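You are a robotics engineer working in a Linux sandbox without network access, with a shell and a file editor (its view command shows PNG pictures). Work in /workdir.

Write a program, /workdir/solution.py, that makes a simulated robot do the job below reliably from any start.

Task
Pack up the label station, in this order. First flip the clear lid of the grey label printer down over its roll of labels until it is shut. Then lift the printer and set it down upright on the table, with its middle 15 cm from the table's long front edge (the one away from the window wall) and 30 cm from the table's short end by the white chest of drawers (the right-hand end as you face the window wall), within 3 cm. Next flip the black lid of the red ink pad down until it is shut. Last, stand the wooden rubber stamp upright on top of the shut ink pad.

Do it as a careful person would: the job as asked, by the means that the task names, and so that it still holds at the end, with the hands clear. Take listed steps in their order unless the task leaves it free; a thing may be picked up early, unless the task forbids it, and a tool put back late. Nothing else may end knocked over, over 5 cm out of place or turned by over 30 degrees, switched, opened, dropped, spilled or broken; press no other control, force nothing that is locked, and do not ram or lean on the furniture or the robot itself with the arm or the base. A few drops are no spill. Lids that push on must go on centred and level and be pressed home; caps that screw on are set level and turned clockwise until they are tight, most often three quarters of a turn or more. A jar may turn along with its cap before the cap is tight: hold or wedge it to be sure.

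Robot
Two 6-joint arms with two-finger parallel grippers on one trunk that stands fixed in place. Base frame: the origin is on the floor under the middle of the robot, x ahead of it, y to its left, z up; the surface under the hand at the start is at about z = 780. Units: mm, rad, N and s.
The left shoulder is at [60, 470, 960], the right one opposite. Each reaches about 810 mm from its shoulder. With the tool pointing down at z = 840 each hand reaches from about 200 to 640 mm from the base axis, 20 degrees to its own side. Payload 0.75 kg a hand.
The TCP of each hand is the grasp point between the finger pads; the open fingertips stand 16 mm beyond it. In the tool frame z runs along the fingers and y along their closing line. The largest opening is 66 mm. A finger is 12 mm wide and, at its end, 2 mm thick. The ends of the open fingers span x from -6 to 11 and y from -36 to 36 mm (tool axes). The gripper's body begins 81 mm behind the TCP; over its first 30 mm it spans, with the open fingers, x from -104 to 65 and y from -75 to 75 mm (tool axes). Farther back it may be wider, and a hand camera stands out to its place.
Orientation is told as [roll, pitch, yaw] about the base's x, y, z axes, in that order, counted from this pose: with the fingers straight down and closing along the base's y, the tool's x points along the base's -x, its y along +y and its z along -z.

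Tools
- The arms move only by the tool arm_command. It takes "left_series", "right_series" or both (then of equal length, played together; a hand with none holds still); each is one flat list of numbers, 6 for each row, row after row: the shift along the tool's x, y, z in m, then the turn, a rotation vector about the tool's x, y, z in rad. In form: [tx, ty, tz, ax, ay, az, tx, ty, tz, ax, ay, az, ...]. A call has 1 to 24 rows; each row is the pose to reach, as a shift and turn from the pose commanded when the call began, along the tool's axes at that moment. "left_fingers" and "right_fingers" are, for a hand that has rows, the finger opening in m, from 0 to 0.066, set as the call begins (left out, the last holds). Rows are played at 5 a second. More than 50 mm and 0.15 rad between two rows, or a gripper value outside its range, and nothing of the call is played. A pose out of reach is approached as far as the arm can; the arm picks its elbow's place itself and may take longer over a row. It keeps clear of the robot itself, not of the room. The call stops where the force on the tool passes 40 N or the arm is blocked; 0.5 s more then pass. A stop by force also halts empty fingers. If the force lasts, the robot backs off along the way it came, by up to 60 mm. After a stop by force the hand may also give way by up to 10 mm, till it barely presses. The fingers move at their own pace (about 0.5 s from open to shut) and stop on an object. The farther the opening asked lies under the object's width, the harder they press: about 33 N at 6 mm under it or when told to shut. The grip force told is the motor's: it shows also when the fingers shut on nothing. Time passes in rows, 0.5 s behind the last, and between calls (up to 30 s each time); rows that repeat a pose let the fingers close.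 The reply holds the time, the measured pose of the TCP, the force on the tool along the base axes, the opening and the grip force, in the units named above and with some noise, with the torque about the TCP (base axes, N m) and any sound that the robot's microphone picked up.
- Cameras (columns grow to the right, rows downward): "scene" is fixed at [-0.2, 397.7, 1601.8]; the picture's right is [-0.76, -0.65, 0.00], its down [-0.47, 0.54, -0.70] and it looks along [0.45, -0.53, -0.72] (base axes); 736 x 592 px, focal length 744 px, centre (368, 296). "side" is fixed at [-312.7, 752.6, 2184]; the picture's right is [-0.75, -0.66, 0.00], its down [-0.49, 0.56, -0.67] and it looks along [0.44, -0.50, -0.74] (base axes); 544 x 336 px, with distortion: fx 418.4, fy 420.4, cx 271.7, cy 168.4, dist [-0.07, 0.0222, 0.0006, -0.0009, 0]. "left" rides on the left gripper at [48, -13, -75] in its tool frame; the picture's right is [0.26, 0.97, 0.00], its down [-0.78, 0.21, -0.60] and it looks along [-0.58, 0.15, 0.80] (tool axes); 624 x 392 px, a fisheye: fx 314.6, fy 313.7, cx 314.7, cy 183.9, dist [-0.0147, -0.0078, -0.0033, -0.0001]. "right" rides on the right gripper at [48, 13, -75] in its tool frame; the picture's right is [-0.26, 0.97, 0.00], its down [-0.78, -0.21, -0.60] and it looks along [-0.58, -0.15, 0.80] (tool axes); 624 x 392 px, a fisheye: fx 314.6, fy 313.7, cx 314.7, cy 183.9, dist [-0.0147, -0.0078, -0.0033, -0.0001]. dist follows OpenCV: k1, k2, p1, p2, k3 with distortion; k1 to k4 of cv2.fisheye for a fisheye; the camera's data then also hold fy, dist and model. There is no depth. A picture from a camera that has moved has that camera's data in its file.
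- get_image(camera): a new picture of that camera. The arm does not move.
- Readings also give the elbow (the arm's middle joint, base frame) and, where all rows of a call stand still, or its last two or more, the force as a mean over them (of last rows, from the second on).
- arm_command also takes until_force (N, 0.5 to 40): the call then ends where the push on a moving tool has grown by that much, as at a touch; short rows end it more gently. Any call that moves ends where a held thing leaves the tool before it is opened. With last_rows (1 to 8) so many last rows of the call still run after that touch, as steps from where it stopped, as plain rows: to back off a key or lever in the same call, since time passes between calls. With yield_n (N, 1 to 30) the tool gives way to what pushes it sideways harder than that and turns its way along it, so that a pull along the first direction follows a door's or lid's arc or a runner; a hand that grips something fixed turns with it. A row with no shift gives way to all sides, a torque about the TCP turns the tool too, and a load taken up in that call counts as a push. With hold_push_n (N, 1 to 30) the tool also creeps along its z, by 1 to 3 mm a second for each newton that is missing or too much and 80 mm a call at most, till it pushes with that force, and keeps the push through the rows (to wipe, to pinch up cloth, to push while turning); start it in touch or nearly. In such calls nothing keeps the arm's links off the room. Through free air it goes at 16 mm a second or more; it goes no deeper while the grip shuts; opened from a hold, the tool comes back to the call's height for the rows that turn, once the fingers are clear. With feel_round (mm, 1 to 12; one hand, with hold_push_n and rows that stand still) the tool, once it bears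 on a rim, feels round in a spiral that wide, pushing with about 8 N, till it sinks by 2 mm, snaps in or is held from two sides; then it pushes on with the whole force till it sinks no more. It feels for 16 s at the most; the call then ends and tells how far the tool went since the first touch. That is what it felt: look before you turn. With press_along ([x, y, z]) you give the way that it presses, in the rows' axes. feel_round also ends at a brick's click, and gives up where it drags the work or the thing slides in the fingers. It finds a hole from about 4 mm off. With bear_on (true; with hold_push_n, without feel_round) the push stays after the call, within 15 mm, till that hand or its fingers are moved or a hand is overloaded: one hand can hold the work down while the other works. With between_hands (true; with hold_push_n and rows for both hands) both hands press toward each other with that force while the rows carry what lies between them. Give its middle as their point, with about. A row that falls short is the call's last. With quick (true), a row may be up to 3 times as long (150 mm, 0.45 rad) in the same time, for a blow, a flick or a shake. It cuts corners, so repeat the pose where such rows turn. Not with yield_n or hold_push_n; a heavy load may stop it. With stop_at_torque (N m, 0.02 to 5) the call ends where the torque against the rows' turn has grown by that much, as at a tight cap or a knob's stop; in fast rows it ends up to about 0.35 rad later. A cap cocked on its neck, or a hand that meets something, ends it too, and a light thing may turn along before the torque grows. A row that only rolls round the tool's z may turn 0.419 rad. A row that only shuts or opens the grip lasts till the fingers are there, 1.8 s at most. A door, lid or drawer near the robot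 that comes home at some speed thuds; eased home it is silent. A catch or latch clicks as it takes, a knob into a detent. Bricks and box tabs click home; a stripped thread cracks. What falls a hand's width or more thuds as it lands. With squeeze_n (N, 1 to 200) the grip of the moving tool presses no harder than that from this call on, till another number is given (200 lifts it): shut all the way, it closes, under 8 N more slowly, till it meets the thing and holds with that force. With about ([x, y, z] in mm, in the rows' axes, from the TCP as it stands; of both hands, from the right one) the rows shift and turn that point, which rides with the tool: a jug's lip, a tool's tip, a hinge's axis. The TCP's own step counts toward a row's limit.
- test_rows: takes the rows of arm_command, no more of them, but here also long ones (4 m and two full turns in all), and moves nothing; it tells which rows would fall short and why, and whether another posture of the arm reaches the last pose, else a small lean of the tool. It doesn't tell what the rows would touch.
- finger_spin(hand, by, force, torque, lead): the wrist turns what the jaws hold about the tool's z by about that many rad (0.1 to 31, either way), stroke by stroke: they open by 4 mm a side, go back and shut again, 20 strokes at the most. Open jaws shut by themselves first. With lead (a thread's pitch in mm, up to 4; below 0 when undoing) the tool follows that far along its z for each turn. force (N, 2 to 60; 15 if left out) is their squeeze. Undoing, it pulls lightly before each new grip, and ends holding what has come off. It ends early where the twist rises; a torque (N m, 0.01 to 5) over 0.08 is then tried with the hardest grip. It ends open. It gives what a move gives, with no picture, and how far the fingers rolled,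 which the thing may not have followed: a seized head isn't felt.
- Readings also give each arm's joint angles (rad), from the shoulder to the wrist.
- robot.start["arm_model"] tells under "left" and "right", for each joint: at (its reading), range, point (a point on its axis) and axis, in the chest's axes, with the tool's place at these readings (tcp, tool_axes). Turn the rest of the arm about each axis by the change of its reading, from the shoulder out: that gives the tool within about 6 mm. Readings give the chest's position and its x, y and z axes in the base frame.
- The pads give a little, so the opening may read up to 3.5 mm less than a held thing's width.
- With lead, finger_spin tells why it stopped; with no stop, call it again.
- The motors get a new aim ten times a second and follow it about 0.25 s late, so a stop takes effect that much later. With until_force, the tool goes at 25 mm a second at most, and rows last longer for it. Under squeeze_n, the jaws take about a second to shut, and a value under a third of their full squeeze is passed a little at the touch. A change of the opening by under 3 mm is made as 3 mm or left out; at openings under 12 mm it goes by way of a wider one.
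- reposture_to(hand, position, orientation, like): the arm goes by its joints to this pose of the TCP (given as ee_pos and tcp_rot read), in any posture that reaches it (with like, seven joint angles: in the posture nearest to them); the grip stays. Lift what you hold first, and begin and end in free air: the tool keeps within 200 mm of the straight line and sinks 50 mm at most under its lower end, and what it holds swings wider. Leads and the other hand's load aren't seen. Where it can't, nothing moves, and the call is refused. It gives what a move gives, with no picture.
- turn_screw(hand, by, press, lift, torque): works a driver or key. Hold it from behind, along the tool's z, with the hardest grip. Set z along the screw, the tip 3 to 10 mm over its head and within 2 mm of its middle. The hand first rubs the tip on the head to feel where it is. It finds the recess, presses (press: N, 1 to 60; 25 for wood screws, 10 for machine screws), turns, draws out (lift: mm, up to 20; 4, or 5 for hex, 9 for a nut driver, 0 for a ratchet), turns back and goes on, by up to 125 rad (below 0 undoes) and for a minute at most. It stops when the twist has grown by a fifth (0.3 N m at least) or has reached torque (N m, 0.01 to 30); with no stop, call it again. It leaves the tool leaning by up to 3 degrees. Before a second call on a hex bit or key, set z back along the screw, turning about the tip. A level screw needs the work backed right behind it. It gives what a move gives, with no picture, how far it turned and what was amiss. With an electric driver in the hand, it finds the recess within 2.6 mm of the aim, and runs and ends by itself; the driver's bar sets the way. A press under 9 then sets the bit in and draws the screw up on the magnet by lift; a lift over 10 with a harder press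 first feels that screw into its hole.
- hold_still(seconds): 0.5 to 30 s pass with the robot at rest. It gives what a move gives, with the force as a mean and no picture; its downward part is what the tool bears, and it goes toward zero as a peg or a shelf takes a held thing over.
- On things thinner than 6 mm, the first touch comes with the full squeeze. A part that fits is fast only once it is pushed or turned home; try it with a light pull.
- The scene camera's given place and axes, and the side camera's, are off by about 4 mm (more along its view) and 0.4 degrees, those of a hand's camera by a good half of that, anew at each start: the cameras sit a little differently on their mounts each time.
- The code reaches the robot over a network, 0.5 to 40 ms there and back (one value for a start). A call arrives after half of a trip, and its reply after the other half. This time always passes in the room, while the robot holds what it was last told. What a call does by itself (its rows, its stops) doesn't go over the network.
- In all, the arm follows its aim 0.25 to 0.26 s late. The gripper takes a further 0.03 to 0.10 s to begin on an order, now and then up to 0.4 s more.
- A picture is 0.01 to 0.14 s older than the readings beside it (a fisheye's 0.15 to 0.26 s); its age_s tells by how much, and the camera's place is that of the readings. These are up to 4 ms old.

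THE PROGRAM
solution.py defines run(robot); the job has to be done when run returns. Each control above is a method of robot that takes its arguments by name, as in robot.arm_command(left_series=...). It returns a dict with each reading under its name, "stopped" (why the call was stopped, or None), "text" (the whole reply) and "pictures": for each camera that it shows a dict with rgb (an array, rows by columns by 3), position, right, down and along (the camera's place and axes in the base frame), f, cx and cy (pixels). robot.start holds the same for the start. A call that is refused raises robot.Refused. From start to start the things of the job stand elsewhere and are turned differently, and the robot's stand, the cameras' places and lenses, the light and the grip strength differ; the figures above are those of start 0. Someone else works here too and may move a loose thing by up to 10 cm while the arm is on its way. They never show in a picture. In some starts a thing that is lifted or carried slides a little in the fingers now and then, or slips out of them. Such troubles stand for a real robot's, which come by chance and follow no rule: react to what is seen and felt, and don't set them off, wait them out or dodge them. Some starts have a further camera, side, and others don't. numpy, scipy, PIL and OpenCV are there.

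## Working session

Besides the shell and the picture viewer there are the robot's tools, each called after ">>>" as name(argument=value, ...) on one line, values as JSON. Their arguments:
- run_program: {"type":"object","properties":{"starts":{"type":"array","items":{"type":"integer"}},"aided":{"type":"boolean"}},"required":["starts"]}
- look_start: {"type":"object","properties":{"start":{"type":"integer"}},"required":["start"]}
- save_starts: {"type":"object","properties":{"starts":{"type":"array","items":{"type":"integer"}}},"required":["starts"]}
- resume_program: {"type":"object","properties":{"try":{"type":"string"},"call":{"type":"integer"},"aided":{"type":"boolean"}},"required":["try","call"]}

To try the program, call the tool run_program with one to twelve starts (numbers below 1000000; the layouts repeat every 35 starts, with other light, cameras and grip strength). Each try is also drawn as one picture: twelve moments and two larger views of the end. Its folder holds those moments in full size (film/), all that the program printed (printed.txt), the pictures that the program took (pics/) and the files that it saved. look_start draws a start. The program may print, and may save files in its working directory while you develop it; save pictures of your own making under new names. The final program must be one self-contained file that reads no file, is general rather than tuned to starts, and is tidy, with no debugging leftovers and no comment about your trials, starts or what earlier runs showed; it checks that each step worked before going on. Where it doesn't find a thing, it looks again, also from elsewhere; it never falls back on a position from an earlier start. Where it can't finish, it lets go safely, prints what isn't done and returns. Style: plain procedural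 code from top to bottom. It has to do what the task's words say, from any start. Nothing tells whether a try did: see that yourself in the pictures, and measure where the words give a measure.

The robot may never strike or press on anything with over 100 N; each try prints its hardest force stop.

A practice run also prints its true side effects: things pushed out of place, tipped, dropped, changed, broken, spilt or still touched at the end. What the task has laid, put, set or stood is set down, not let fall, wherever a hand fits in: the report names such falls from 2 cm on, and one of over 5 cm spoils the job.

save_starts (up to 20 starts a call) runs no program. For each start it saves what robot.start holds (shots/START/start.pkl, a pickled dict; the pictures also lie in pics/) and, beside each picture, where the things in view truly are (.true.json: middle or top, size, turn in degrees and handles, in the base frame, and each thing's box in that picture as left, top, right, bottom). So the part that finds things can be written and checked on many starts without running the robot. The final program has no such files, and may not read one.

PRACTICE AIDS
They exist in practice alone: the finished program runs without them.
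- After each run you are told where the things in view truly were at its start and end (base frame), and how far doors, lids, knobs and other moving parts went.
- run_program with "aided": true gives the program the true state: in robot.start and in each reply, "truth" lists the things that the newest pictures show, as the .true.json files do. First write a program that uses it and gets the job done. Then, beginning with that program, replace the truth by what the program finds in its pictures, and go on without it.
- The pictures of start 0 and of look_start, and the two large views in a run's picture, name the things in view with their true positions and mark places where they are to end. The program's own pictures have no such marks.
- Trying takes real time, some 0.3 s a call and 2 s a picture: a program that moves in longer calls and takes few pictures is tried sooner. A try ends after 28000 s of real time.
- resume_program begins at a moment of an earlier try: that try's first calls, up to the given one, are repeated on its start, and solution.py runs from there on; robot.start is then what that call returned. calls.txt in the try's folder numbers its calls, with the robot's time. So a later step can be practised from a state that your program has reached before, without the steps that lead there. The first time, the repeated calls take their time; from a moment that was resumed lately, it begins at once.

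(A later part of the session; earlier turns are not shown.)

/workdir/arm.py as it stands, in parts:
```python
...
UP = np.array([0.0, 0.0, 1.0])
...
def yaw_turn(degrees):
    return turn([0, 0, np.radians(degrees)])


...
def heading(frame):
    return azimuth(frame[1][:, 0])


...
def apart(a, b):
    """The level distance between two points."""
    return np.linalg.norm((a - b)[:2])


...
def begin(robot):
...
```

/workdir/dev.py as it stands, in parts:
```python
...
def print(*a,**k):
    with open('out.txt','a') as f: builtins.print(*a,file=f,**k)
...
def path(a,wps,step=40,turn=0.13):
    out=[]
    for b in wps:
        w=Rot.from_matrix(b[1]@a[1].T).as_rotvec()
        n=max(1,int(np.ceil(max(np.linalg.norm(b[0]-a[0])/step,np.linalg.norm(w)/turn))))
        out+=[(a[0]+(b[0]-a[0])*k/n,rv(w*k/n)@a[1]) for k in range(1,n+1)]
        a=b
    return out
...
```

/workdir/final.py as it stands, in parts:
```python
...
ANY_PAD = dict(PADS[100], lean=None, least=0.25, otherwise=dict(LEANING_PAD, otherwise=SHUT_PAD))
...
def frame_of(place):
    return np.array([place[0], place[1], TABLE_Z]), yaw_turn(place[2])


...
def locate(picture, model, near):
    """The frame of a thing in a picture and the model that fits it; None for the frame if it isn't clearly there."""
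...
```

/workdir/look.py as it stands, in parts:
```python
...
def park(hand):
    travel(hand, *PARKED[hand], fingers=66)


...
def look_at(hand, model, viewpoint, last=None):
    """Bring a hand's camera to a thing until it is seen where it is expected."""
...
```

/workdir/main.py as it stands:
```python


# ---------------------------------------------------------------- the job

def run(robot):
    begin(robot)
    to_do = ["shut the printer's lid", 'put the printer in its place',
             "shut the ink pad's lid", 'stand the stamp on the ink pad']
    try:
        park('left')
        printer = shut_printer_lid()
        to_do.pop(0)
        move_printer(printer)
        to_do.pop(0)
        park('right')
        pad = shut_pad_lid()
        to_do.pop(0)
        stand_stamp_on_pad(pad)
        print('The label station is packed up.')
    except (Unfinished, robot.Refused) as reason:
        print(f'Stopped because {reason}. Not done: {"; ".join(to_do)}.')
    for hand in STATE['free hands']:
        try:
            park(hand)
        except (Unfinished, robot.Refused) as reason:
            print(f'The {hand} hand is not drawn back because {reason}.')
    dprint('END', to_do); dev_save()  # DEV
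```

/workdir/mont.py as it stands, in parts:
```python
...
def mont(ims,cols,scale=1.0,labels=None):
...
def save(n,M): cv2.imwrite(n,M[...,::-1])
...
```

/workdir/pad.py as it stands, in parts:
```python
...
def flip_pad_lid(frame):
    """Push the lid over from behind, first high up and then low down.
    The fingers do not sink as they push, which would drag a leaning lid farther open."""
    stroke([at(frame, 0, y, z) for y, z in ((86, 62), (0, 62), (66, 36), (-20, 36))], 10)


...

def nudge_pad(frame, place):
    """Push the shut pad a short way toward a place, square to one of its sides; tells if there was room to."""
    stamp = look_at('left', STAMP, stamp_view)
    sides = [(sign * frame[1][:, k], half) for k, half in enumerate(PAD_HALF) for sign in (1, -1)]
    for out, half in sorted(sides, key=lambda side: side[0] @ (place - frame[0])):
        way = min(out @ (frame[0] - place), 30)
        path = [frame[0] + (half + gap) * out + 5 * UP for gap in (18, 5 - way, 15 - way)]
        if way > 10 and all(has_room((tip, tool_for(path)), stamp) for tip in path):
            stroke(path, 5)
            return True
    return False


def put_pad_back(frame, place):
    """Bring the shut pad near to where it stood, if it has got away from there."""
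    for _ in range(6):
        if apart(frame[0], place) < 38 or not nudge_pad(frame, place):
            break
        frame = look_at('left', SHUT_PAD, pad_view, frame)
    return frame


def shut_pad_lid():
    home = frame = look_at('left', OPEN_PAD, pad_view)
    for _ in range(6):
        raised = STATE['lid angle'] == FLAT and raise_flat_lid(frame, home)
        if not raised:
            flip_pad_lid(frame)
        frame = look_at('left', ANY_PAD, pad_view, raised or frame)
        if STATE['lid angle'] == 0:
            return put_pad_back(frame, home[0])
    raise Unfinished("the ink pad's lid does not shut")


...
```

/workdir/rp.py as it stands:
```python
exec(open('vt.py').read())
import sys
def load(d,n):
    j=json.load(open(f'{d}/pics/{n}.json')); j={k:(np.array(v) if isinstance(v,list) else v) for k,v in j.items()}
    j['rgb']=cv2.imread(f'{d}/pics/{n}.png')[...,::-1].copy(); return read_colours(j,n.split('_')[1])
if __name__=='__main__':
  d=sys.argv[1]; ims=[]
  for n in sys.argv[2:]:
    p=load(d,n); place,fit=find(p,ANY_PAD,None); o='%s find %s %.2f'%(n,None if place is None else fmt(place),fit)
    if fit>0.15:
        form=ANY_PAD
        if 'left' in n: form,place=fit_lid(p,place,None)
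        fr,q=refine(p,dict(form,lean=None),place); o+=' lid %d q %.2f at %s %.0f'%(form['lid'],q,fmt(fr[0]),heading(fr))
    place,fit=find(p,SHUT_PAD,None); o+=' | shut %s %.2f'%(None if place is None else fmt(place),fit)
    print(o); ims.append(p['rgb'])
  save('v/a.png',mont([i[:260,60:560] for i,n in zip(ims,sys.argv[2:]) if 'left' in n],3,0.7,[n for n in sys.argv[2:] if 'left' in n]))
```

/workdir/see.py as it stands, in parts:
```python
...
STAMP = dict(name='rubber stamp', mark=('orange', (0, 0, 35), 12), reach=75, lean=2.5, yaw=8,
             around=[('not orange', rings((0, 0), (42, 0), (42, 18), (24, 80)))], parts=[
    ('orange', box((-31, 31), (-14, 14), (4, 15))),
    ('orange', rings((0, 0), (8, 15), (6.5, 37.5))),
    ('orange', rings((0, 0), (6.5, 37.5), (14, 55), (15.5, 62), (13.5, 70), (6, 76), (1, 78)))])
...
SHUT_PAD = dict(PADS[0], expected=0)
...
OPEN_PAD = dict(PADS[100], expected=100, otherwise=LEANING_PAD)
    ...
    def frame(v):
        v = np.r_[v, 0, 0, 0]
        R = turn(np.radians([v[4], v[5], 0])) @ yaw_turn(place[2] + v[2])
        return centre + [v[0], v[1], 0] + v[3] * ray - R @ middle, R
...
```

>>> resume_program(try="111_start5170", call=69)

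```text
start 5170: the program ran to its end; ended at 192 s after 47 calls; force stops 1, the hardest at 40 N; side effects: none; picture: runs/113_start5170/film.png
truly, at the start (base frame, mm): printer lid middle [594.0, -93.0, 890.0], turned to 105.0 degrees (shut 0.0, open 105.0); label printer middle [446.0, -93.0, 820.0], turned -90.0 degrees; sorting table top [656.0, 208.0, 780.0], turned -90.0 degrees; ink pad lid middle [369.0, 21.0, 822.0], turned to 100.3 degrees (shut 0.0, open 178.0); rubber stamp middle [270.0, 193.0, 819.0], turned 54.0 degrees; ink pad middle [381.0, 68.0, 787.0], turned 166.0 degrees; print key middle [398.0, -133.0, 858.0], slid to -0.0 (shut 0.0, open 3.0); printer lid latch middle [433.0, -138.0, 864.0], slid to -0.0 (shut 0.0, open 6.0); printer power switch middle [397.0, -53.0, 859.0], turned to -12.0 degrees (shut -12.0, open 12.0); label roll middle [490.0, -93.0, 828.0], turned 0.0 degrees; parcel scale tare button middle [605.0, -151.0, 809.0], slid to -0.0 (shut 0.0, open 2.0); delivery card middle [580.0, -310.0, 780.0], turned -90.0 degrees
truly, at the end (base frame, mm): printer lid middle [435.0, -306.0, 868.0], turned to 0.3 degrees (shut 0.0, open 105.0); label printer middle [380.0, -307.0, 820.0], turned -90.0 degrees; ink pad lid middle [369.0, 21.0, 822.0], turned to 100.3 degrees (shut 0.0, open 178.0); rubber stamp middle [270.0, 193.0, 819.0], turned 54.0 degrees; ink pad middle [381.0, 68.0, 787.0], turned 166.0 degrees; printer lid latch middle [367.0, -352.0, 864.0], slid to -0.0 (shut 0.0, open 6.0); print key middle [332.0, -347.0, 858.0], slid to -0.0 (shut 0.0, open 3.0); printer power switch middle [331.0, -267.0, 859.0], turned to -12.0 degrees (shut -12.0, open 12.0); label roll middle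 [435.0, -303.0, 828.0], turned -180.0 degrees; delivery card middle [580.0, -310.0, 780.0], turned -90.0 degrees; mailing bag middle [647.0, 425.0, 795.0], turned -70.0 degrees
truly, parts that move: printer lid turns from 0 (shut) to 105 (open) degrees: 105 at the start, -0 to 105 on the way, 0.3 at the end; ink pad lid turns from 0 (shut) to 178 (open) degrees: 100.3 at the start, 100.3 to 100.3 on the way, 100.3 at the end; print key slides from 0 (shut) to 3 (open) mm: -0 at the start, -0 to -0 on the way, -0 at the end; printer lid latch slides from 0 (shut) to 6 (open) mm: -0 at the start, -0 to -0 on the way, -0 at the end; printer power switch turns from -12 (shut) to 12 (open) degrees: -12 at the start, -12 to -12 on the way, -12 at the end; parcel scale tare button slides from 0 (shut) to 2 (open) mm: -0 at the start, -0 to -0 on the way, -0 at the end
holds after the stop: False
after a picture: 0.0 0.0 False
```

```bash
cd /workdir && cp final.py solution.py && md5sum solution.py
```

```text
59e8e45f9658c07b32adc05fe8d21521  solution.py
```

```bash
cd /workdir && mkdir -p old/c7 && cp arm.py see.py look.py table.py printer.py pad.py main.py head.txt final.py old/c7/ && cmp final.py solution.py && awk 'length>120' solution.py; grep -n -i -E "DEV|truth|dprint|open\(|pickle|start [0-9]" solution.py; diff old/c6/final.py solution.py
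```

```text
181a182,186
> def grips(hand, least, most):
>     """Whether the fingers press on something of about the right width."""
>     return least < opening(hand) < most and STATE['reading'][hand + '_gripper_force'] > 8
> 
> 
793c798
<     return 45 < opening('right') < 52
---
>     return grips('right', 45, 52)
1006c1011
<     return 28 < opening('left') < 34
---
>     return grips('left', 28, 34)
1094c1099
<     return 24 < opening('left') < 34
---
>     return grips('left', 24, 34)
```

>>> run_program(starts=[6001,6004,6007,6010,6013,6016,6019,6022,6025,6028,6031,6034])

```text
start 6001: the program ran to its end; ended at 166 s after 89 calls; force stops 0; side effects: none; picture: runs/114_start6001/film.png
truly, at the start (base frame, mm): printer lid middle [563.0, -15.0, 890.0], turned to 105.0 degrees (shut 0.0, open 105.0); label printer middle [415.0, -15.0, 820.0], turned -90.0 degrees; sorting table top [756.0, 307.0, 780.0], turned -90.0 degrees; ink pad lid middle [498.0, 134.0, 822.0], turned to 100.3 degrees (shut 0.0, open 178.0); rubber stamp middle [396.0, 294.0, 819.0], turned 51.0 degrees; ink pad middle [457.0, 159.0, 787.0], turned -121.0 degrees; printer power switch middle [366.0, 25.0, 859.0], turned to -12.0 degrees (shut -12.0, open 12.0); print key middle [367.0, -55.0, 858.0], slid to -0.0 (shut 0.0, open 3.0); printer lid latch middle [402.0, -60.0, 864.0], slid to -0.0 (shut 0.0, open 6.0); label roll middle [459.0, -15.0, 828.0], turned 0.0 degrees
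truly, at the end (base frame, mm): printer lid middle [529.0, -196.0, 868.0], turned to 0.3 degrees (shut 0.0, open 105.0); label printer middle [474.0, -196.0, 820.0], turned -89.0 degrees; sorting table top [756.0, 307.0, 780.0], turned -90.0 degrees; ink pad lid middle [458.0, 158.0, 794.0], turned to -0.0 degrees (shut 0.0, open 178.0); rubber stamp middle [458.0, 161.0, 835.0], turned 40.0 degrees; ink pad middle [457.0, 159.0, 787.0], turned -121.0 degrees; print key middle [427.0, -236.0, 858.0], slid to -0.0 (shut 0.0, open 3.0); printer lid latch middle [462.0, -241.0, 864.0], slid to -0.0 (shut 0.0, open 6.0); printer power switch middle [426.0, -156.0, 859.0], turned to -12.0 degrees (shut -12.0, open 12.0); label roll middle [535.0, -193.0, 828.0], turned -179.0 degrees
truly, parts that move: printer lid turns from 0 (shut) to 105 (open) degrees: 105 at the start, -0 to 105 on the way, 0.3 at the end; ink pad lid turns from 0 (shut) to 178 (open) degrees: 100.3 at the start, -0 to 100.3 on the way, -0 at the end; printer power switch turns from -12 (shut) to 12 (open) degrees: -12 at the start, -12 to -12 on the way, -12 at the end; print key slides from 0 (shut) to 3 (open) mm: -0 at the start, -0 to -0 on the way, -0 at the end; printer lid latch slides from 0 (shut) to 6 (open) mm: -0 at the start, -0 to 2.2 on the way, -0 at the end; parcel scale tare button slides from 0 (shut) to 2 (open) mm: -0 at the start, -0 to -0 on the way, -0 at the end
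The label station is packed up.

start 6004: the program ran to its end; ended at 132 s after 77 calls; force stops 0; side effects: none; picture: runs/114_start6004/film.png
truly, at the start (base frame, mm): printer lid middle [569.0, -147.0, 890.0], turned to 105.0 degrees (shut 0.0, open 105.0); label printer middle [421.0, -147.0, 820.0], turned -90.0 degrees; sorting table top [706.0, 258.0, 780.0], turned -90.0 degrees; ink pad lid middle [484.0, 85.0, 822.0], turned to 100.3 degrees (shut 0.0, open 178.0); rubber stamp middle [414.0, 391.0, 819.0], turned -75.0 degrees; ink pad middle [436.0, 93.0, 787.0], turned -100.0 degrees; printer power switch middle [372.0, -107.0, 859.0], turned to -12.0 degrees (shut -12.0, open 12.0); print key middle [373.0, -187.0, 858.0], slid to -0.0 (shut 0.0, open 3.0); printer lid latch middle [408.0, -192.0, 864.0], slid to -0.0 (shut 0.0, open 6.0); label roll middle [465.0, -147.0, 828.0], turned 0.0 degrees
truly, at the end (base frame, mm): printer lid middle [485.0, -248.0, 868.0], turned to 0.3 degrees (shut 0.0, open 105.0); label printer middle [430.0, -249.0, 820.0], turned -89.0 degrees; sorting table top [706.0, 258.0, 780.0], turned -90.0 degrees; ink pad lid middle [437.0, 93.0, 794.0], turned to -0.0 degrees (shut 0.0, open 178.0); rubber stamp middle [436.0, 95.0, 835.0], turned -108.0 degrees; ink pad middle [436.0, 93.0, 787.0], turned -100.0 degrees; print key middle [383.0, -289.0, 858.0], slid to -0.0 (shut 0.0, open 3.0); printer lid latch middle [418.0, -294.0, 864.0], slid to -0.0 (shut 0.0, open 6.0); printer power switch middle [381.0, -209.0, 859.0], turned to -12.0 degrees (shut -12.0, open 12.0); label roll middle [486.0, -245.0, 828.0], turned -179.0 degrees
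truly, parts that move: printer lid turns from 0 (shut) to 105 (open) degrees: 105 at the start, -0 to 105 on the way, 0.3 at the end; ink pad lid turns from 0 (shut) to 178 (open) degrees: 100.3 at the start, -0 to 100.3 on the way, -0 at the end; printer power switch turns from -12 (shut) to 12 (open) degrees: -12 at the start, -12 to -12 on the way, -12 at the end; print key slides from 0 (shut) to 3 (open) mm: -0 at the start, -0 to -0 on the way, -0 at the end; printer lid latch slides from 0 (shut) to 6 (open) mm: -0 at the start, -0 to 3.8 on the way, -0 at the end; parcel scale tare button slides from 0 (shut) to 2 (open) mm: -0 at the start, -0 to -0 on the way, -0 at the end; clear key slides from 0 (shut) to 3 (open) mm: -0 at the start, -0 to -0 on the way, -0 at the end; booking dial turns from -45 (shut) to 45 (open) degrees: 45 at the start, 45 to 45 on the way, 45 at the end
The label station is packed up.

start 6007: the program ran to its end; ended at 214 s after 134 calls; force stops 0; side effects: none; picture: runs/114_start6007/film.png
truly, at the start (base frame, mm): printer lid middle [558.0, -173.0, 890.0], turned to 105.0 degrees (shut 0.0, open 105.0); label printer middle [410.0, -173.0, 820.0], turned -90.0 degrees; sorting table top [706.0, 207.0, 780.0], turned -90.0 degrees; ink pad lid middle [340.0, 108.0, 822.0], turned to 100.3 degrees (shut 0.0, open 178.0); rubber stamp middle [319.0, 234.0, 819.0], turned -4.0 degrees; ink pad middle [369.0, 70.0, 787.0], turned 37.0 degrees; printer lid latch middle [397.0, -218.0, 864.0], slid to -0.0 (shut 0.0, open 6.0); print key middle [362.0, -213.0, 858.0], slid to -0.0 (shut 0.0, open 3.0); printer power switch middle [361.0, -133.0, 859.0], turned to -12.0 degrees (shut -12.0,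 open 12.0); label roll middle [454.0, -173.0, 828.0], turned 0.0 degrees; parcel scale tare button middle [655.0, -151.0, 809.0], slid to -0.0 (shut 0.0, open 2.0); delivery card middle [630.0, -310.0, 780.0], turned -90.0 degrees
truly, at the end (base frame, mm): printer lid middle [484.0, -312.0, 868.0], turned to 0.3 degrees (shut 0.0, open 105.0); label printer middle [429.0, -312.0, 820.0], turned -90.0 degrees; sorting table top [706.0, 207.0, 780.0], turned -90.0 degrees; ink pad lid middle [381.0, 52.0, 794.0], turned to -0.0 degrees (shut 0.0, open 178.0); rubber stamp middle [381.0, 51.0, 835.0], turned -14.0 degrees; ink pad middle [381.0, 51.0, 787.0], turned 53.0 degrees; print key middle [382.0, -353.0, 858.0], slid to -0.0 (shut 0.0, open 3.0); printer lid latch middle [417.0, -357.0, 864.0], slid to -0.0 (shut 0.0, open 6.0); printer power switch middle [381.0, -273.0, 859.0], turned to -12.0 degrees (shut -12.0, open 12.0); label roll middle [474.0, -312.0, 828.0], turned 0.0 degrees; delivery card middle [630.0, -310.0, 780.0], turned -90.0 degrees
truly, parts that move: printer lid turns from 0 (shut) to 105 (open) degrees: 105 at the start, -0 to 105 on the way, 0.3 at the end; ink pad lid turns from 0 (shut) to 178 (open) degrees: 100.3 at the start, -0 to 178 on the way, -0 at the end; printer lid latch slides from 0 (shut) to 6 (open) mm: -0 at the start, -0 to 2.3 on the way, -0 at the end; print key slides from 0 (shut) to 3 (open) mm: -0 at the start, -0 to -0 on the way, -0 at the end; printer power switch turns from -12 (shut) to 12 (open) degrees: -12 at the start, -12 to -12 on the way, -12 at the end; parcel scale tare button slides from 0 (shut) to 2 (open) mm: -0 at the start, -0 to -0 on the way, -0 at the end; clear key slides from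 0 (shut) to 3 (open) mm: -0 at the start, -0 to -0 on the way, -0 at the end
The label station is packed up.

start 6010: the program ran to its end; ended at 162 s after 99 calls; force stops 0; side effects: none; picture: runs/114_start6010/film.png
truly, at the start (base frame, mm): printer lid middle [594.0, -93.0, 890.0], turned to 105.0 degrees (shut 0.0, open 105.0); label printer middle [446.0, -93.0, 820.0], turned -90.0 degrees; sorting table top [656.0, 208.0, 780.0], turned -90.0 degrees; ink pad lid middle [369.0, 21.0, 822.0], turned to 100.3 degrees (shut 0.0, open 178.0); rubber stamp middle [270.0, 193.0, 819.0], turned 54.0 degrees; ink pad middle [381.0, 68.0, 787.0], turned 166.0 degrees; print key middle [398.0, -133.0, 858.0], slid to -0.0 (shut 0.0, open 3.0); printer power switch middle [397.0, -53.0, 859.0], turned to -12.0 degrees (shut -12.0, open 12.0); printer lid latch middle [433.0, -138.0, 864.0], slid to -0.0 (shut 0.0, open 6.0); label roll middle [490.0, -93.0, 828.0], turned 0.0 degrees; parcel scale tare button middle [605.0, -151.0, 809.0], slid to -0.0 (shut 0.0, open 2.0)
truly, at the end (base frame, mm): printer lid middle [429.0, -307.0, 868.0], turned to -0.0 degrees (shut 0.0, open 105.0); label printer middle [374.0, -307.0, 820.0], turned -89.0 degrees; sorting table top [656.0, 208.0, 780.0], turned -90.0 degrees; ink pad lid middle [381.0, 67.0, 794.0], turned to -0.0 degrees (shut 0.0, open 178.0); rubber stamp middle [385.0, 68.0, 835.0], turned 56.0 degrees; ink pad middle [381.0, 68.0, 787.0], turned 166.0 degrees; printer lid latch middle [362.0, -352.0, 864.0], slid to -0.0 (shut 0.0, open 6.0); print key middle [327.0, -348.0, 858.0], slid to -0.0 (shut 0.0, open 3.0); printer power switch middle [325.0, -268.0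, 859.0], turned to -12.0 degrees (shut -12.0, open 12.0); label roll middle [435.0, -304.0, 828.0], turned -179.0 degrees; delivery card middle [580.0, -310.0, 780.0], turned -90.0 degrees; mailing bag middle [647.0, 425.0, 795.0], turned -70.0 degrees
truly, parts that move: printer lid turns from 0 (shut) to 105 (open) degrees: 105 at the start, -0 to 105 on the way, -0 at the end; ink pad lid turns from 0 (shut) to 178 (open) degrees: 100.3 at the start, -0 to 100.3 on the way, -0 at the end; print key slides from 0 (shut) to 3 (open) mm: -0 at the start, -0 to -0 on the way, -0 at the end; printer power switch turns from -12 (shut) to 12 (open) degrees: -12 at the start, -12 to -12 on the way, -12 at the end; printer lid latch slides from 0 (shut) to 6 (open) mm: -0 at the start, -0 to 1.5 on the way, -0 at the end; parcel scale tare button slides from 0 (shut) to 2 (open) mm: -0 at the start, -0 to -0 on the way, -0 at the end; booking dial turns from -45 (shut) to 45 (open) degrees: 45 at the start, 45 to 45 on the way, 45 at the end; clear key slides from 0 (shut) to 3 (open) mm: -0 at the start, -0 to -0 on the way, -0 at the end
The label station is packed up.

start 6013: the program ran to its end; ended at 138 s after 79 calls; force stops 0; side effects: none; picture: runs/114_start6013/film.png
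truly, at the start (base frame, mm): printer lid middle [533.0, -97.0, 890.0], turned to 105.0 degrees (shut 0.0, open 105.0); label printer middle [385.0, -97.0, 820.0], turned -90.0 degrees; sorting table top [706.0, 307.0, 780.0], turned -90.0 degrees; ink pad lid middle [457.0, 111.0, 822.0], turned to 100.3 degrees (shut 0.0, open 178.0); rubber stamp middle [358.0, 429.0, 819.0], turned -134.0 degrees; ink pad middle [505.0, 118.0, 787.0], turned 98.0 degrees; printer power switch middle [336.0, -57.0, 859.0], turned to -12.0 degrees (shut -12.0, open 12.0); print key middle [337.0, -137.0, 858.0], slid to -0.0 (shut 0.0, open 3.0); printer lid latch middle [372.0, -142.0, 864.0], slid to -0.0 (shut 0.0, open 6.0); label roll middle [429.0, -97.0, 828.0], turned 0.0 degrees
truly, at the end (base frame, mm): printer lid middle [484.0, -202.0, 868.0], turned to 0.2 degrees (shut 0.0, open 105.0); label printer middle [429.0, -203.0, 820.0], turned -88.0 degrees; sorting table top [706.0, 307.0, 780.0], turned -90.0 degrees; ink pad lid middle [504.0, 118.0, 794.0], turned to -0.0 degrees (shut 0.0, open 178.0); rubber stamp middle [511.0, 116.0, 835.0], turned -164.0 degrees; ink pad middle [505.0, 118.0, 787.0], turned 98.0 degrees; print key middle [382.0, -245.0, 858.0], slid to -0.0 (shut 0.0, open 3.0); printer lid latch middle [418.0, -249.0, 864.0], slid to -0.0 (shut 0.0, open 6.0); printer power switch middle [379.0, -165.0, 859.0], turned to -12.0 degrees (shut -12.0, open 12.0); label roll middle [472.0, -202.0, 828.0], turned 2.0 degrees
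truly, parts that move: printer lid turns from 0 (shut) to 105 (open) degrees: 105 at the start, -0 to 105 on the way, 0.2 at the end; ink pad lid turns from 0 (shut) to 178 (open) degrees: 100.3 at the start, -0 to 100.3 on the way, -0 at the end; printer power switch turns from -12 (shut) to 12 (open) degrees: -12 at the start, -12 to -12 on the way, -12 at the end; print key slides from 0 (shut) to 3 (open) mm: -0 at the start, -0 to -0 on the way, -0 at the end; printer lid latch slides from 0 (shut) to 6 (open) mm: -0 at the start, -0 to 2 on the way, -0 at the end; parcel scale tare button slides from 0 (shut) to 2 (open) mm: -0 at the start, -0 to -0 on the way, -0 at the end
The label station is packed up.

start 6016: the program ran to its end; ended at 158 s after 97 calls; force stops 0; side effects: none; picture: runs/114_start6016/film.png
truly, at the start (base frame, mm): printer lid middle [459.0, -46.0, 890.0], turned to 105.0 degrees (shut 0.0, open 105.0); label printer middle [311.0, -46.0, 820.0], turned -90.0 degrees; sorting table top [656.0, 308.0, 780.0], turned -90.0 degrees; ink pad lid middle [350.0, 58.0, 822.0], turned to 100.3 degrees (shut 0.0, open 178.0); rubber stamp middle [332.0, 274.0, 819.0], turned 99.0 degrees; ink pad middle [358.0, 106.0, 787.0], turned 171.0 degrees; printer lid latch middle [298.0, -91.0, 864.0], slid to -0.0 (shut 0.0, open 6.0); print key middle [263.0, -86.0, 858.0], slid to -0.0 (shut 0.0, open 3.0); printer power switch middle [262.0, -6.0, 859.0], turned to -12.0 degrees (shut -12.0, open 12.0); label roll middle [355.0, -46.0, 828.0], turned 0.0 degrees; mailing bag middle [615.0, 291.0, 793.0], turned -164.0 degrees; parcel scale tare button middle [605.0, -51.0, 809.0], slid to -0.0 (shut 0.0, open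 2.0)
truly, at the end (base frame, mm): printer lid middle [443.0, -203.0, 868.0], turned to 0.3 degrees (shut 0.0, open 105.0); label printer middle [388.0, -203.0, 820.0], turned -90.0 degrees; sorting table top [656.0, 308.0, 780.0], turned -90.0 degrees; ink pad lid middle [357.0, 105.0, 794.0], turned to -0.0 degrees (shut 0.0, open 178.0); rubber stamp middle [362.0, 106.0, 835.0], turned 84.0 degrees; ink pad middle [358.0, 106.0, 787.0], turned 171.0 degrees; printer lid latch middle [376.0, -248.0, 864.0], slid to -0.0 (shut 0.0, open 6.0); print key middle [340.0, -244.0, 858.0], slid to -0.0 (shut 0.0, open 3.0); printer power switch middle [339.0, -164.0, 859.0], turned to -12.0 degrees (shut -12.0, open 12.0); label roll middle [449.0, -203.0, 828.0], turned -180.0 degrees; mailing bag middle [647.0, 525.0, 795.0], turned -70.0 degrees; delivery card middle [580.0, -210.0, 780.0], turned -90.0 degrees; mailing bag middle [615.0, 291.0, 793.0], turned -164.0 degrees
truly, parts that move: printer lid turns from 0 (shut) to 105 (open) degrees: 105 at the start, -0 to 105 on the way, 0.3 at the end; ink pad lid turns from 0 (shut) to 178 (open) degrees: 100.3 at the start, -0 to 100.3 on the way, -0 at the end; printer lid latch slides from 0 (shut) to 6 (open) mm: -0 at the start, -0 to 1 on the way, -0 at the end; print key slides from 0 (shut) to 3 (open) mm: -0 at the start, -0 to -0 on the way, -0 at the end; printer power switch turns from -12 (shut) to 12 (open) degrees: -12 at the start, -12 to -12 on the way, -12 at the end; parcel scale tare button slides from 0 (shut) to 2 (open) mm: -0 at the start, -0 to -0 on the way, -0 at the end
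The label station is packed up.

start 6019: the program ran to its end; ended at 152 s after 86 calls; force stops 0; side effects: none; picture: runs/114_start6019/film.png
truly, at the start (base frame, mm): printer lid middle [575.0, -103.0, 890.0], turned to 105.0 degrees (shut 0.0, open 105.0); label printer middle [427.0, -103.0, 820.0], turned -90.0 degrees; sorting table top [656.0, 207.0, 780.0], turned -90.0 degrees; ink pad lid middle [388.0, 83.0, 822.0], turned to 100.3 degrees (shut 0.0, open 178.0); rubber stamp middle [317.0, 255.0, 819.0], turned -93.0 degrees; ink pad middle [363.0, 124.0, 787.0], turned -149.0 degrees; printer power switch middle [378.0, -63.0, 859.0], turned to -12.0 degrees (shut -12.0, open 12.0); print key middle [379.0, -143.0, 858.0], slid to -0.0 (shut 0.0, open 3.0); printer lid latch middle [414.0, -148.0, 864.0], slid to -0.0 (shut 0.0, open 6.0); label roll middle [471.0, -103.0, 828.0], turned 0.0 degrees; mailing bag middle [615.0, 191.0, 793.0], turned -164.0 degrees
truly, at the end (base frame, mm): printer lid middle [436.0, -302.0, 868.0], turned to -0.0 degrees (shut 0.0, open 105.0); label printer middle [382.0, -303.0, 820.0], turned -88.0 degrees; sorting table top [656.0, 207.0, 780.0], turned -90.0 degrees; ink pad lid middle [364.0, 123.0, 794.0], turned to -0.0 degrees (shut 0.0, open 178.0); rubber stamp middle [364.0, 127.0, 835.0], turned -102.0 degrees; ink pad middle [363.0, 124.0, 787.0], turned -149.0 degrees; printer lid latch middle [370.0, -349.0, 864.0], slid to -0.0 (shut 0.0, open 6.0); print key middle [335.0, -345.0, 858.0], slid to -0.0 (shut 0.0, open 3.0); printer power switch middle [332.0, -265.0, 859.0], turned to -12.0 degrees (shut -12.0, open 12.0); label roll middle [443.0, -298.0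, 828.0], turned -178.0 degrees; delivery card middle [580.0, -310.0, 780.0], turned -90.0 degrees; mailing bag middle [647.0, 425.0, 795.0], turned -70.0 degrees
truly, parts that move: printer lid turns from 0 (shut) to 105 (open) degrees: 105 at the start, -0 to 105 on the way, -0 at the end; ink pad lid turns from 0 (shut) to 178 (open) degrees: 100.3 at the start, -0 to 100.3 on the way, -0 at the end; printer power switch turns from -12 (shut) to 12 (open) degrees: -12 at the start, -12 to -12 on the way, -12 at the end; print key slides from 0 (shut) to 3 (open) mm: -0 at the start, -0 to -0 on the way, -0 at the end; printer lid latch slides from 0 (shut) to 6 (open) mm: -0 at the start, -0 to 2.6 on the way, -0 at the end; parcel scale tare button slides from 0 (shut) to 2 (open) mm: -0 at the start, -0 to -0 on the way, -0 at the end; booking dial turns from -45 (shut) to 45 (open) degrees: 45 at the start, 45 to 45 on the way, 45 at the end; clear key slides from 0 (shut) to 3 (open) mm: -0 at the start, -0 to -0 on the way, -0 at the end
The label station is packed up.

start 6022: the program ran to its end; ended at 159 s after 94 calls; force stops 0; side effects: none; picture: runs/114_start6022/film.png
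truly, at the start (base frame, mm): printer lid middle [559.0, -88.0, 890.0], turned to 105.0 degrees (shut 0.0, open 105.0); label printer middle [411.0, -88.0, 820.0], turned -90.0 degrees; sorting table top [656.0, 307.0, 780.0], turned -90.0 degrees; ink pad lid middle [363.0, 214.0, 822.0], turned to 100.3 degrees (shut 0.0, open 178.0); rubber stamp middle [272.0, 399.0, 819.0], turned -124.0 degrees; ink pad middle [323.0, 187.0, 787.0], turned -56.0 degrees; printer power switch middle [362.0, -48.0, 859.0], turned to -12.0 degrees (shut -12.0, open 12.0); print key middle [363.0, -128.0, 858.0], slid to -0.0 (shut 0.0, open 3.0); printer lid latch middle [398.0, -133.0, 864.0], slid to -0.0 (shut 0.0, open 6.0); label roll middle [455.0, -88.0, 828.0], turned 0.0 degrees; mailing bag middle [615.0, 291.0, 793.0], turned -164.0 degrees
truly, at the end (base frame, mm): printer lid middle [427.0, -201.0, 868.0], turned to 0.2 degrees (shut 0.0, open 105.0); label printer middle [372.0, -203.0, 820.0], turned -89.0 degrees; sorting table top [656.0, 307.0, 780.0], turned -90.0 degrees; ink pad lid middle [324.0, 187.0, 794.0], turned to -0.0 degrees (shut 0.0, open 178.0); rubber stamp middle [321.0, 182.0, 835.0], turned -152.0 degrees; ink pad middle [323.0, 187.0, 787.0], turned -56.0 degrees; printer lid latch middle [361.0, -248.0, 864.0], slid to -0.0 (shut 0.0, open 6.0); print key middle [325.0, -244.0, 858.0], slid to -0.0 (shut 0.0, open 3.0); printer power switch middle [323.0, -164.0, 859.0], turned to -12.0 degrees (shut -12.0, open 12.0); label roll middle [433.0, -199.0, 828.0], turned -179.0 degrees; mailing bag middle [647.0, 525.0, 795.0], turned -70.0 degrees; mailing bag middle [615.0, 291.0, 793.0], turned -164.0 degrees; delivery card middle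 [580.0, -210.0, 780.0], turned -90.0 degrees
truly, parts that move: printer lid turns from 0 (shut) to 105 (open) degrees: 105 at the start, -0 to 105 on the way, 0.2 at the end; ink pad lid turns from 0 (shut) to 178 (open) degrees: 100.3 at the start, -0 to 100.3 on the way, -0 at the end; printer power switch turns from -12 (shut) to 12 (open) degrees: -12 at the start, -12 to -12 on the way, -12 at the end; print key slides from 0 (shut) to 3 (open) mm: -0 at the start, -0 to -0 on the way, -0 at the end; printer lid latch slides from 0 (shut) to 6 (open) mm: -0 at the start, -0 to 3.1 on the way, -0 at the end; parcel scale tare button slides from 0 (shut) to 2 (open) mm: -0 at the start, -0 to -0 on the way, -0 at the end; clear key slides from 0 (shut) to 3 (open) mm: -0 at the start, -0 to -0 on the way, -0 at the end; booking dial turns from -45 (shut) to 45 (open) degrees: 45 at the start, 45 to 45 on the way, 45 at the end
The label station is packed up.

start 6025: the program ran to its end; ended at 158 s after 92 calls; force stops 0; side effects: none; picture: runs/114_start6025/film.png
truly, at the start (base frame, mm): printer lid middle [500.0, -8.0, 890.0], turned to 105.0 degrees (shut 0.0, open 105.0); label printer middle [352.0, -8.0, 820.0], turned -90.0 degrees; sorting table top [656.0, 307.0, 780.0], turned -90.0 degrees; ink pad lid middle [253.0, 227.0, 822.0], turned to 100.3 degrees (shut 0.0, open 178.0); rubber stamp middle [286.0, 300.0, 819.0], turned -102.0 degrees; ink pad middle [276.0, 185.0, 787.0], turned 28.0 degrees; printer power switch middle [303.0, 32.0, 859.0], turned to -12.0 degrees (shut -12.0, open 12.0); label roll middle [396.0, -8.0, 828.0], turned 0.0 degrees; printer lid latch middle [339.0, -53.0, 864.0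], slid to -0.0 (shut 0.0, open 6.0); print key middle [304.0, -48.0, 858.0], slid to -0.0 (shut 0.0, open 3.0); mailing bag middle [615.0, 291.0, 793.0], turned -164.0 degrees; parcel scale tare button middle [605.0, -51.0, 809.0], slid to -0.0 (shut 0.0, open 2.0)
truly, at the end (base frame, mm): printer lid middle [431.0, -208.0, 868.0], turned to 0.3 degrees (shut 0.0, open 105.0); label printer middle [376.0, -208.0, 820.0], turned -89.0 degrees; sorting table top [656.0, 307.0, 780.0], turned -90.0 degrees; ink pad lid middle [276.0, 185.0, 794.0], turned to -0.0 degrees (shut 0.0, open 178.0); rubber stamp middle [280.0, 189.0, 835.0], turned -118.0 degrees; ink pad middle [276.0, 185.0, 787.0], turned 28.0 degrees; printer lid latch middle [363.0, -254.0, 864.0], slid to -0.0 (shut 0.0, open 6.0); print key middle [328.0, -249.0, 858.0], slid to -0.0 (shut 0.0, open 3.0); printer power switch middle [327.0, -169.0, 859.0], turned to -12.0 degrees (shut -12.0, open 12.0); label roll middle [420.0, -206.0, 828.0], turned 1.0 degrees; mailing bag middle [647.0, 525.0, 795.0], turned -70.0 degrees; mailing bag middle [615.0, 291.0, 793.0], turned -164.0 degrees; delivery card middle [580.0, -210.0, 780.0], turned -90.0 degrees
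truly, parts that move: printer lid turns from 0 (shut) to 105 (open) degrees: 105 at the start, -0 to 105 on the way, 0.3 at the end; ink pad lid turns from 0 (shut) to 178 (open) degrees: 100.3 at the start, -0 to 100.3 on the way, -0 at the end; printer power switch turns from -12 (shut) to 12 (open) degrees: -12 at the start, -12 to -12 on the way, -12 at the end; printer lid latch slides from 0 (shut) to 6 (open) mm: -0 at the start, -0 to 2.8 on the way, -0 at the end; print key slides from 0 (shut) to 3 (open) mm: -0 at the start, -0 to -0 on the way, -0 at the end; parcel scale tare button slides from 0 (shut) to 2 (open) mm: -0 at the start, -0 to -0 on the way, -0 at the end
The label station is packed up.

start 6028: the program ran to its end; ended at 164 s after 102 calls; force stops 1, the hardest at 40 N; side effects: none; picture: runs/114_start6028/film.png
truly, at the start (base frame, mm): printer lid middle [578.0, -139.0, 890.0], turned to 105.0 degrees (shut 0.0, open 105.0); label printer middle [430.0, -139.0, 820.0], turned -90.0 degrees; sorting table top [706.0, 308.0, 780.0], turned -90.0 degrees; ink pad lid middle [476.0, 179.0, 822.0], turned to 100.3 degrees (shut 0.0, open 178.0); rubber stamp middle [318.0, 245.0, 819.0], turned -43.0 degrees; ink pad middle [438.0, 209.0, 787.0], turned -128.0 degrees; printer power switch middle [381.0, -99.0, 859.0], turned to -12.0 degrees (shut -12.0, open 12.0); print key middle [382.0, -179.0, 858.0], slid to -0.0 (shut 0.0, open 3.0); printer lid latch middle [417.0, -184.0, 864.0], slid to -0.0 (shut 0.0, open 6.0); label roll middle [474.0, -139.0, 828.0], turned 0.0 degrees
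truly, at the end (base frame, mm): printer lid middle [481.0, -204.0, 868.0], turned to -0.0 degrees (shut 0.0, open 105.0); label printer middle [426.0, -202.0, 820.0], turned -93.0 degrees; sorting table top [706.0, 308.0, 780.0], turned -90.0 degrees; ink pad lid middle [439.0, 208.0, 794.0], turned to -0.0 degrees (shut 0.0, open 178.0); rubber stamp middle [439.0, 209.0, 835.0], turned -37.0 degrees; ink pad middle [438.0, 209.0, 787.0], turned -128.0 degrees; printer lid latch middle [411.0, -246.0, 864.0], slid to -0.0 (shut 0.0, open 6.0); print key middle [376.0, -239.0, 858.0], slid to -0.0 (shut 0.0, open 3.0); printer power switch middle [379.0, -159.0, 859.0], turned to -12.0 degrees (shut -12.0, open 12.0); label roll middle [487.0, -202.0, 828.0], turned 177.0 degrees
truly, parts that move: printer lid turns from 0 (shut) to 105 (open) degrees: 105 at the start, -0 to 105 on the way, -0 at the end; ink pad lid turns from 0 (shut) to 178 (open) degrees: 100.3 at the start, -0 to 100.3 on the way, -0 at the end; printer power switch turns from -12 (shut) to 12 (open) degrees: -12 at the start, -12 to -12 on the way, -12 at the end; print key slides from 0 (shut) to 3 (open) mm: -0 at the start, -0 to -0 on the way, -0 at the end; printer lid latch slides from 0 (shut) to 6 (open) mm: -0 at the start, -0 to 2.3 on the way, -0 at the end; parcel scale tare button slides from 0 (shut) to 2 (open) mm: -0 at the start, -0 to -0 on the way, -0 at the end; clear key slides from 0 (shut) to 3 (open) mm: -0 at the start, -0 to -0 on the way, -0 at the end; scanner trigger slides from 0 (shut) to 4 (open) mm: -0 at the start, -0 to -0 on the way, -0 at the end
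The label station is packed up.

start 6031: the program ran to its end; ended at 231 s after 140 calls; force stops 0; side effects: none; picture: runs/114_start6031/film.png
truly, at the start (base frame, mm): printer lid middle [464.0, -26.0, 890.0], turned to 105.0 degrees (shut 0.0, open 105.0); label printer middle [316.0, -26.0, 820.0], turned -90.0 degrees; sorting table top [656.0, 257.0, 780.0], turned -90.0 degrees; ink pad lid middle [320.0, 79.0, 822.0], turned to 100.3 degrees (shut 0.0, open 178.0); rubber stamp middle [287.0, 280.0, 819.0], turned 30.0 degrees; ink pad middle [295.0, 120.0, 787.0], turned -148.0 degrees; printer power switch middle [267.0, 14.0, 859.0], turned to -12.0 degrees (shut -12.0, open 12.0); label roll middle [360.0, -26.0, 828.0], turned 0.0 degrees; printer lid latch middle [303.0, -71.0, 864.0], slid to -0.0 (shut 0.0, open 6.0); print key middle [268.0, -66.0, 858.0], slid to -0.0 (shut 0.0, open 3.0); mailing bag middle [615.0, 241.0, 793.0], turned -164.0 degrees
truly, at the end (base frame, mm): printer lid middle [431.0, -255.0, 868.0], turned to -0.0 degrees (shut 0.0, open 105.0); label printer middle [376.0, -254.0, 820.0], turned -90.0 degrees; sorting table top [656.0, 257.0, 780.0], turned -90.0 degrees; ink pad lid middle [294.0, 141.0, 794.0], turned to -0.0 degrees (shut 0.0, open 178.0); rubber stamp middle [298.0, 138.0, 835.0], turned 15.0 degrees; ink pad middle [294.0, 142.0, 787.0], turned -176.0 degrees; printer lid latch middle [363.0, -299.0, 864.0], slid to -0.0 (shut 0.0, open 6.0); print key middle [328.0, -294.0, 858.0], slid to -0.0 (shut 0.0, open 3.0); printer power switch middle [328.0, -214.0, 859.0], turned to -12.0 degrees (shut -12.0, open 12.0); label roll middle [437.0, -252.0, 828.0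], turned 180.0 degrees; mailing bag middle [647.0, 475.0, 795.0], turned -70.0 degrees; delivery card middle [580.0, -260.0, 780.0], turned -90.0 degrees
truly, parts that move: printer lid turns from 0 (shut) to 105 (open) degrees: 105 at the start, 0 to 105 on the way, -0 at the end; ink pad lid turns from 0 (shut) to 178 (open) degrees: 100.3 at the start, -0 to 103.9 on the way, -0 at the end; printer power switch turns from -12 (shut) to 12 (open) degrees: -12 at the start, -12 to -12 on the way, -12 at the end; printer lid latch slides from 0 (shut) to 6 (open) mm: -0 at the start, -0 to 0.2 on the way, -0 at the end; print key slides from 0 (shut) to 3 (open) mm: -0 at the start, -0 to -0 on the way, -0 at the end; parcel scale tare button slides from 0 (shut) to 2 (open) mm: -0 at the start, -0 to -0 on the way, -0 at the end
The label station is packed up.

start 6034: the program ran to its end; ended at 160 s after 94 calls; force stops 0; side effects: none; picture: runs/114_start6034/film.png
truly, at the start (base frame, mm): printer lid middle [573.0, -140.0, 890.0], turned to 105.0 degrees (shut 0.0, open 105.0); label printer middle [425.0, -140.0, 820.0], turned -90.0 degrees; sorting table top [656.0, 207.0, 780.0], turned -90.0 degrees; ink pad lid middle [470.0, 72.0, 822.0], turned to 100.3 degrees (shut 0.0, open 178.0); rubber stamp middle [356.0, 304.0, 819.0], turned 111.0 degrees; ink pad middle [429.0, 96.0, 787.0], turned -121.0 degrees; printer power switch middle [376.0, -100.0, 859.0], turned to -12.0 degrees (shut -12.0, open 12.0); print key middle [377.0, -180.0, 858.0], slid to -0.0 (shut 0.0, open 3.0); printer lid latch middle [412.0, -185.0, 864.0], slid to -0.0 (shut 0.0, open 6.0); label roll middle [469.0, -140.0, 828.0], turned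 0.0 degrees; mailing bag middle [615.0, 191.0, 793.0], turned -164.0 degrees
truly, at the end (base frame, mm): printer lid middle [432.0, -305.0, 868.0], turned to -0.0 degrees (shut 0.0, open 105.0); label printer middle [378.0, -305.0, 820.0], turned -89.0 degrees; sorting table top [656.0, 207.0, 780.0], turned -90.0 degrees; ink pad lid middle [429.0, 96.0, 794.0], turned to -0.0 degrees (shut 0.0, open 178.0); rubber stamp middle [432.0, 94.0, 835.0], turned 94.0 degrees; ink pad middle [429.0, 96.0, 787.0], turned -121.0 degrees; printer lid latch middle [365.0, -351.0, 864.0], slid to -0.0 (shut 0.0, open 6.0); print key middle [330.0, -346.0, 858.0], slid to -0.0 (shut 0.0, open 3.0); printer power switch middle [329.0, -266.0, 859.0], turned to -12.0 degrees (shut -12.0, open 12.0); label roll middle [438.0, -302.0, 828.0], turned -179.0 degrees; delivery card middle [580.0, -310.0, 780.0], turned -90.0 degrees; mailing bag middle [647.0, 425.0, 795.0], turned -70.0 degrees
truly, parts that move: printer lid turns from 0 (shut) to 105 (open) degrees: 105 at the start, -0 to 105 on the way, -0 at the end; ink pad lid turns from 0 (shut) to 178 (open) degrees: 100.3 at the start, -0 to 100.3 on the way, -0 at the end; printer power switch turns from -12 (shut) to 12 (open) degrees: -12 at the start, -12 to -12 on the way, -12 at the end; print key slides from 0 (shut) to 3 (open) mm: -0 at the start, -0 to -0 on the way, -0 at the end; printer lid latch slides from 0 (shut) to 6 (open) mm: -0 at the start, -0 to 1.7 on the way, -0 at the end; parcel scale tare button slides from 0 (shut) to 2 (open) mm: -0 at the start, -0 to -0 on the way, -0 at the end; clear key slides from 0 (shut) to 3 (open) mm: -0 at the start, -0 to -0 on the way, -0 at the end; booking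 dial turns from -45 (shut) to 45 (open) degrees: 45 at the start, 45 to 45 on the way, 45 at the end
The label station is packed up.
```

```bash
cd /workdir && cat > u4.py <<'E'
exec(open('rp.py').read().split("if __name__")[0])
import os
d='runs/114_start6031'; ims=[];ns=[]
for f in sorted(glob.glob(d+'/pics/*_left.png'))[1:]:
    n=os.path.basename(f)[:-4]; p=load(d,n)
    fr,form=locate(p,ANY_PAD,frame_of([295,120,-148])) if p else (None,None)
    print(n, 'none' if fr is None else (fmt(fr[0]),round(heading(fr)),form['lid']))
    if fr is not None: ims.append(p['rgb'][:260,60:560]); ns.append(n)
save('v/a.png',mont(ims[:12],4,0.5,ns))
E
python3 u4.py; awk '{printf "%s:%s%s ", $1, $2, ($4=="get_image"?"*":"")}' runs/114_start6028/calls.txt | cut -c1-800
```

```text
077_left (' 293  110  780', -146, 100)
080_left (' 292  110  780', -146, 100)
090_left (' 359  181  780', -167, 100)
092_left (' 363  180  780', -167, 100)
102_left (' 364  179  780', 13, 0)
105_left (' 370  179  780', -168, 0)
113_left (' 326  170  780', 14, 0)
116_left (' 324  170  780', 14, 0)
119_left (' 332  170  780', -166, 0)
127_left (' 327  135  780', -177, 0)
129_left (' 325  136  780', -176, 0)
132_left none
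140_left (' 294  132  780', 5, 0)
142_left (' 292  132  780', 5, 0)
145_left none
154_left none
165_left (' 292  133  780', 7, 0)
1:3.4 2:3.4* 3:8.3 4:8.3* 5:11.7 6:11.7* 7:15.1 8:19.3 9:20.2 10:20.9 11:21.8 12:27.2 13:28.1 14:28.1* 15:30.1 16:30.1* 17:34.8 18:34.8* 19:36.5 20:37.4 21:38.3 22:39.2 23:40.8 24:42.3 25:43.8 26:45.5 27:46.9 28:50.4 29:52.8 30:54.6 31:56.3 32:59.0 33:60.8 34:64.5 35:66.4 36:66.4* 37:69.8 38:71.3 39:71.3* 40:73.6 41:73.6* 42:75.5 43:75.5* 44:77.3 45:78.2 46:79.1 47:80.0 48:81.5 49:83.2 50:84.8 51:86.5 52:87.6 53:90.2 54:91.5 55:94.1 56:95.8 57:96.6 58:98.9 59:102.6 60:104.6 61:104.6* 62:106.6 63:106.7* 64:109.8 65:109.8* 66:112.7 67:112.7* 68:115.5 69:115.5* 70:119.1 71:120.8 72:121.7 73:127.1 74:128.0 75:128.9 76:130.6 77:130.6* 78:131.4* 79:131.7* 80:133.8 81:133.8* 82:135.5 83:136.4 84:137.3 85:139.3 86:140.2 87:141.1 88:143.0 89:147.1 90:147.1* 91:147.9 92:149.0 93:149.9 94:150.9 95:15
```

View /workdir/v/a.png

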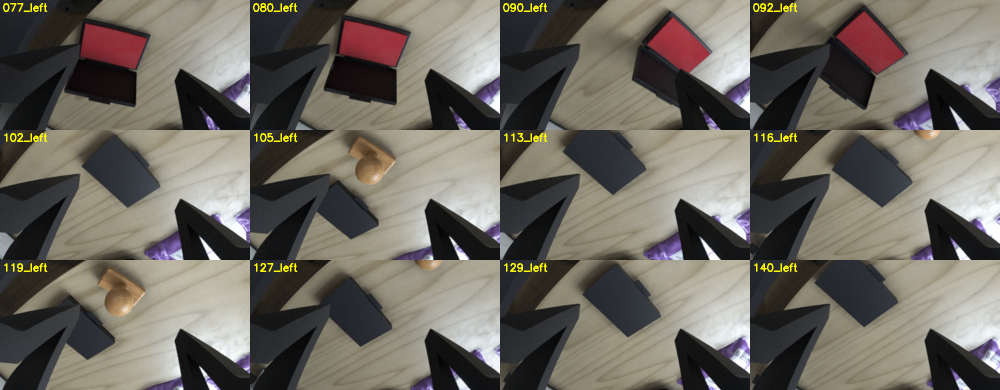

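```bash
cd /workdir && cat runs/114_start6031/printed.txt | cut -c1-200 | head -5; grep -r -h -o -i -E "side effects: [^;]*" runs/*/printed.txt runs/*/out.txt 2>/dev/null | sort | uniq -c | sort -rn | head; sed -n '/^def nudge_pad/,/^def knob_pose/p' pad.py | grep DEV; ls m_*.py; cat m_p.py m_k.py | cut -c1-170
```

```text
The label station is packed up.
m_flat.py
m_h.py
m_j.py
m_j2.py
m_k.py
m_latch.py
m_p.py
m_rel.py
def experiment():
    f=look_at('left', ANY_PAD, pad_view)
    home=f
    raise_flat_lid(f,home)
def experiment(frame):
    snap(); dprint(pose_text())
    let_go_of_tab(frame); state('end',frame)
```

```bash
cd /workdir && python3 - <<'E'
def sub(f,a,b):
    s=open(f).read(); assert s.count(a)==1,(f,a); open(f,'w').write(s.replace(a,b))
sub('pad.py','''def nudge_pad(frame, place):
    """Push the shut pad a short way toward a place, square to one of its sides; tells if there was room to."""
    stamp = look_at('left', STAMP, stamp_view)
''','''def nudge_pad(frame, home):
    """Push the shut pad a short way homeward, square to one of its sides and off its middle so as to undo
    its turn; tells if there was room to."""
    stamp = look_at('left', STAMP, stamp_view)
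    twist = (heading(home) - heading(frame) + 90) % 180 - 90
''')
sub('pad.py','''side[0] @ (place - frame[0])):
        way = min(out @ (frame[0] - place), 30)
        path = [frame[0] + (half + gap) * out + 5 * UP for gap in (18, 5 - way, 15 - way)]
''','''side[0] @ (home[0] - frame[0])):
        way = min(out @ (frame[0] - home[0]), 30)
        spot = frame[0] + np.clip(0.7 * twist, -13, 13) * np.cross(UP, out) + 5 * UP
        path = [spot + (half + gap) * out for gap in (18, 5 - way, 15 - way)]
''')
sub('pad.py',"def put_pad_back(frame, place):","def put_pad_back(frame, home):")
sub('pad.py',"if apart(frame[0], place) < 38 or not nudge_pad(frame, place):","if apart(frame[0], home[0]) < 38 or not nudge_pad(frame, home):")
sub('pad.py',"return put_pad_back(frame, home[0])","return put_pad_back(frame, home)")
E
cat > m_n.py <<'E'


def run(robot):
    begin(robot)
    park('right')
    f = look_at('left', OPEN_PAD, pad_view)
    flip_pad_lid(f)
    f = look_at('left', SHUT_PAD, pad_view, f)
    sign = 1 if int(f[0][0]) % 2 else -1
    home = f[0] + np.array([60.0 if f[0][0] < 400 else -60.0, 55.0, 0]), yaw_turn(22 * sign) @ f[1]
    text = ''
    for _ in range(7):
        text += ' (%.0f mm, %.0f deg)' % (apart(f[0], home[0]), (heading(home) - heading(f) + 90) % 180 - 90)
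        if apart(f[0], home[0]) < 38 or not nudge_pad(f, home):
            break
        f = look_at('left', SHUT_PAD, pad_view, f)
    print('NUDGES', text)
E
cat head.txt arm.py see.py look.py table.py printer.py pad.py m_n.py | grep -v '# DEV$' > solution.py; python3 -c "import solution"
```

```text
(no output)
```

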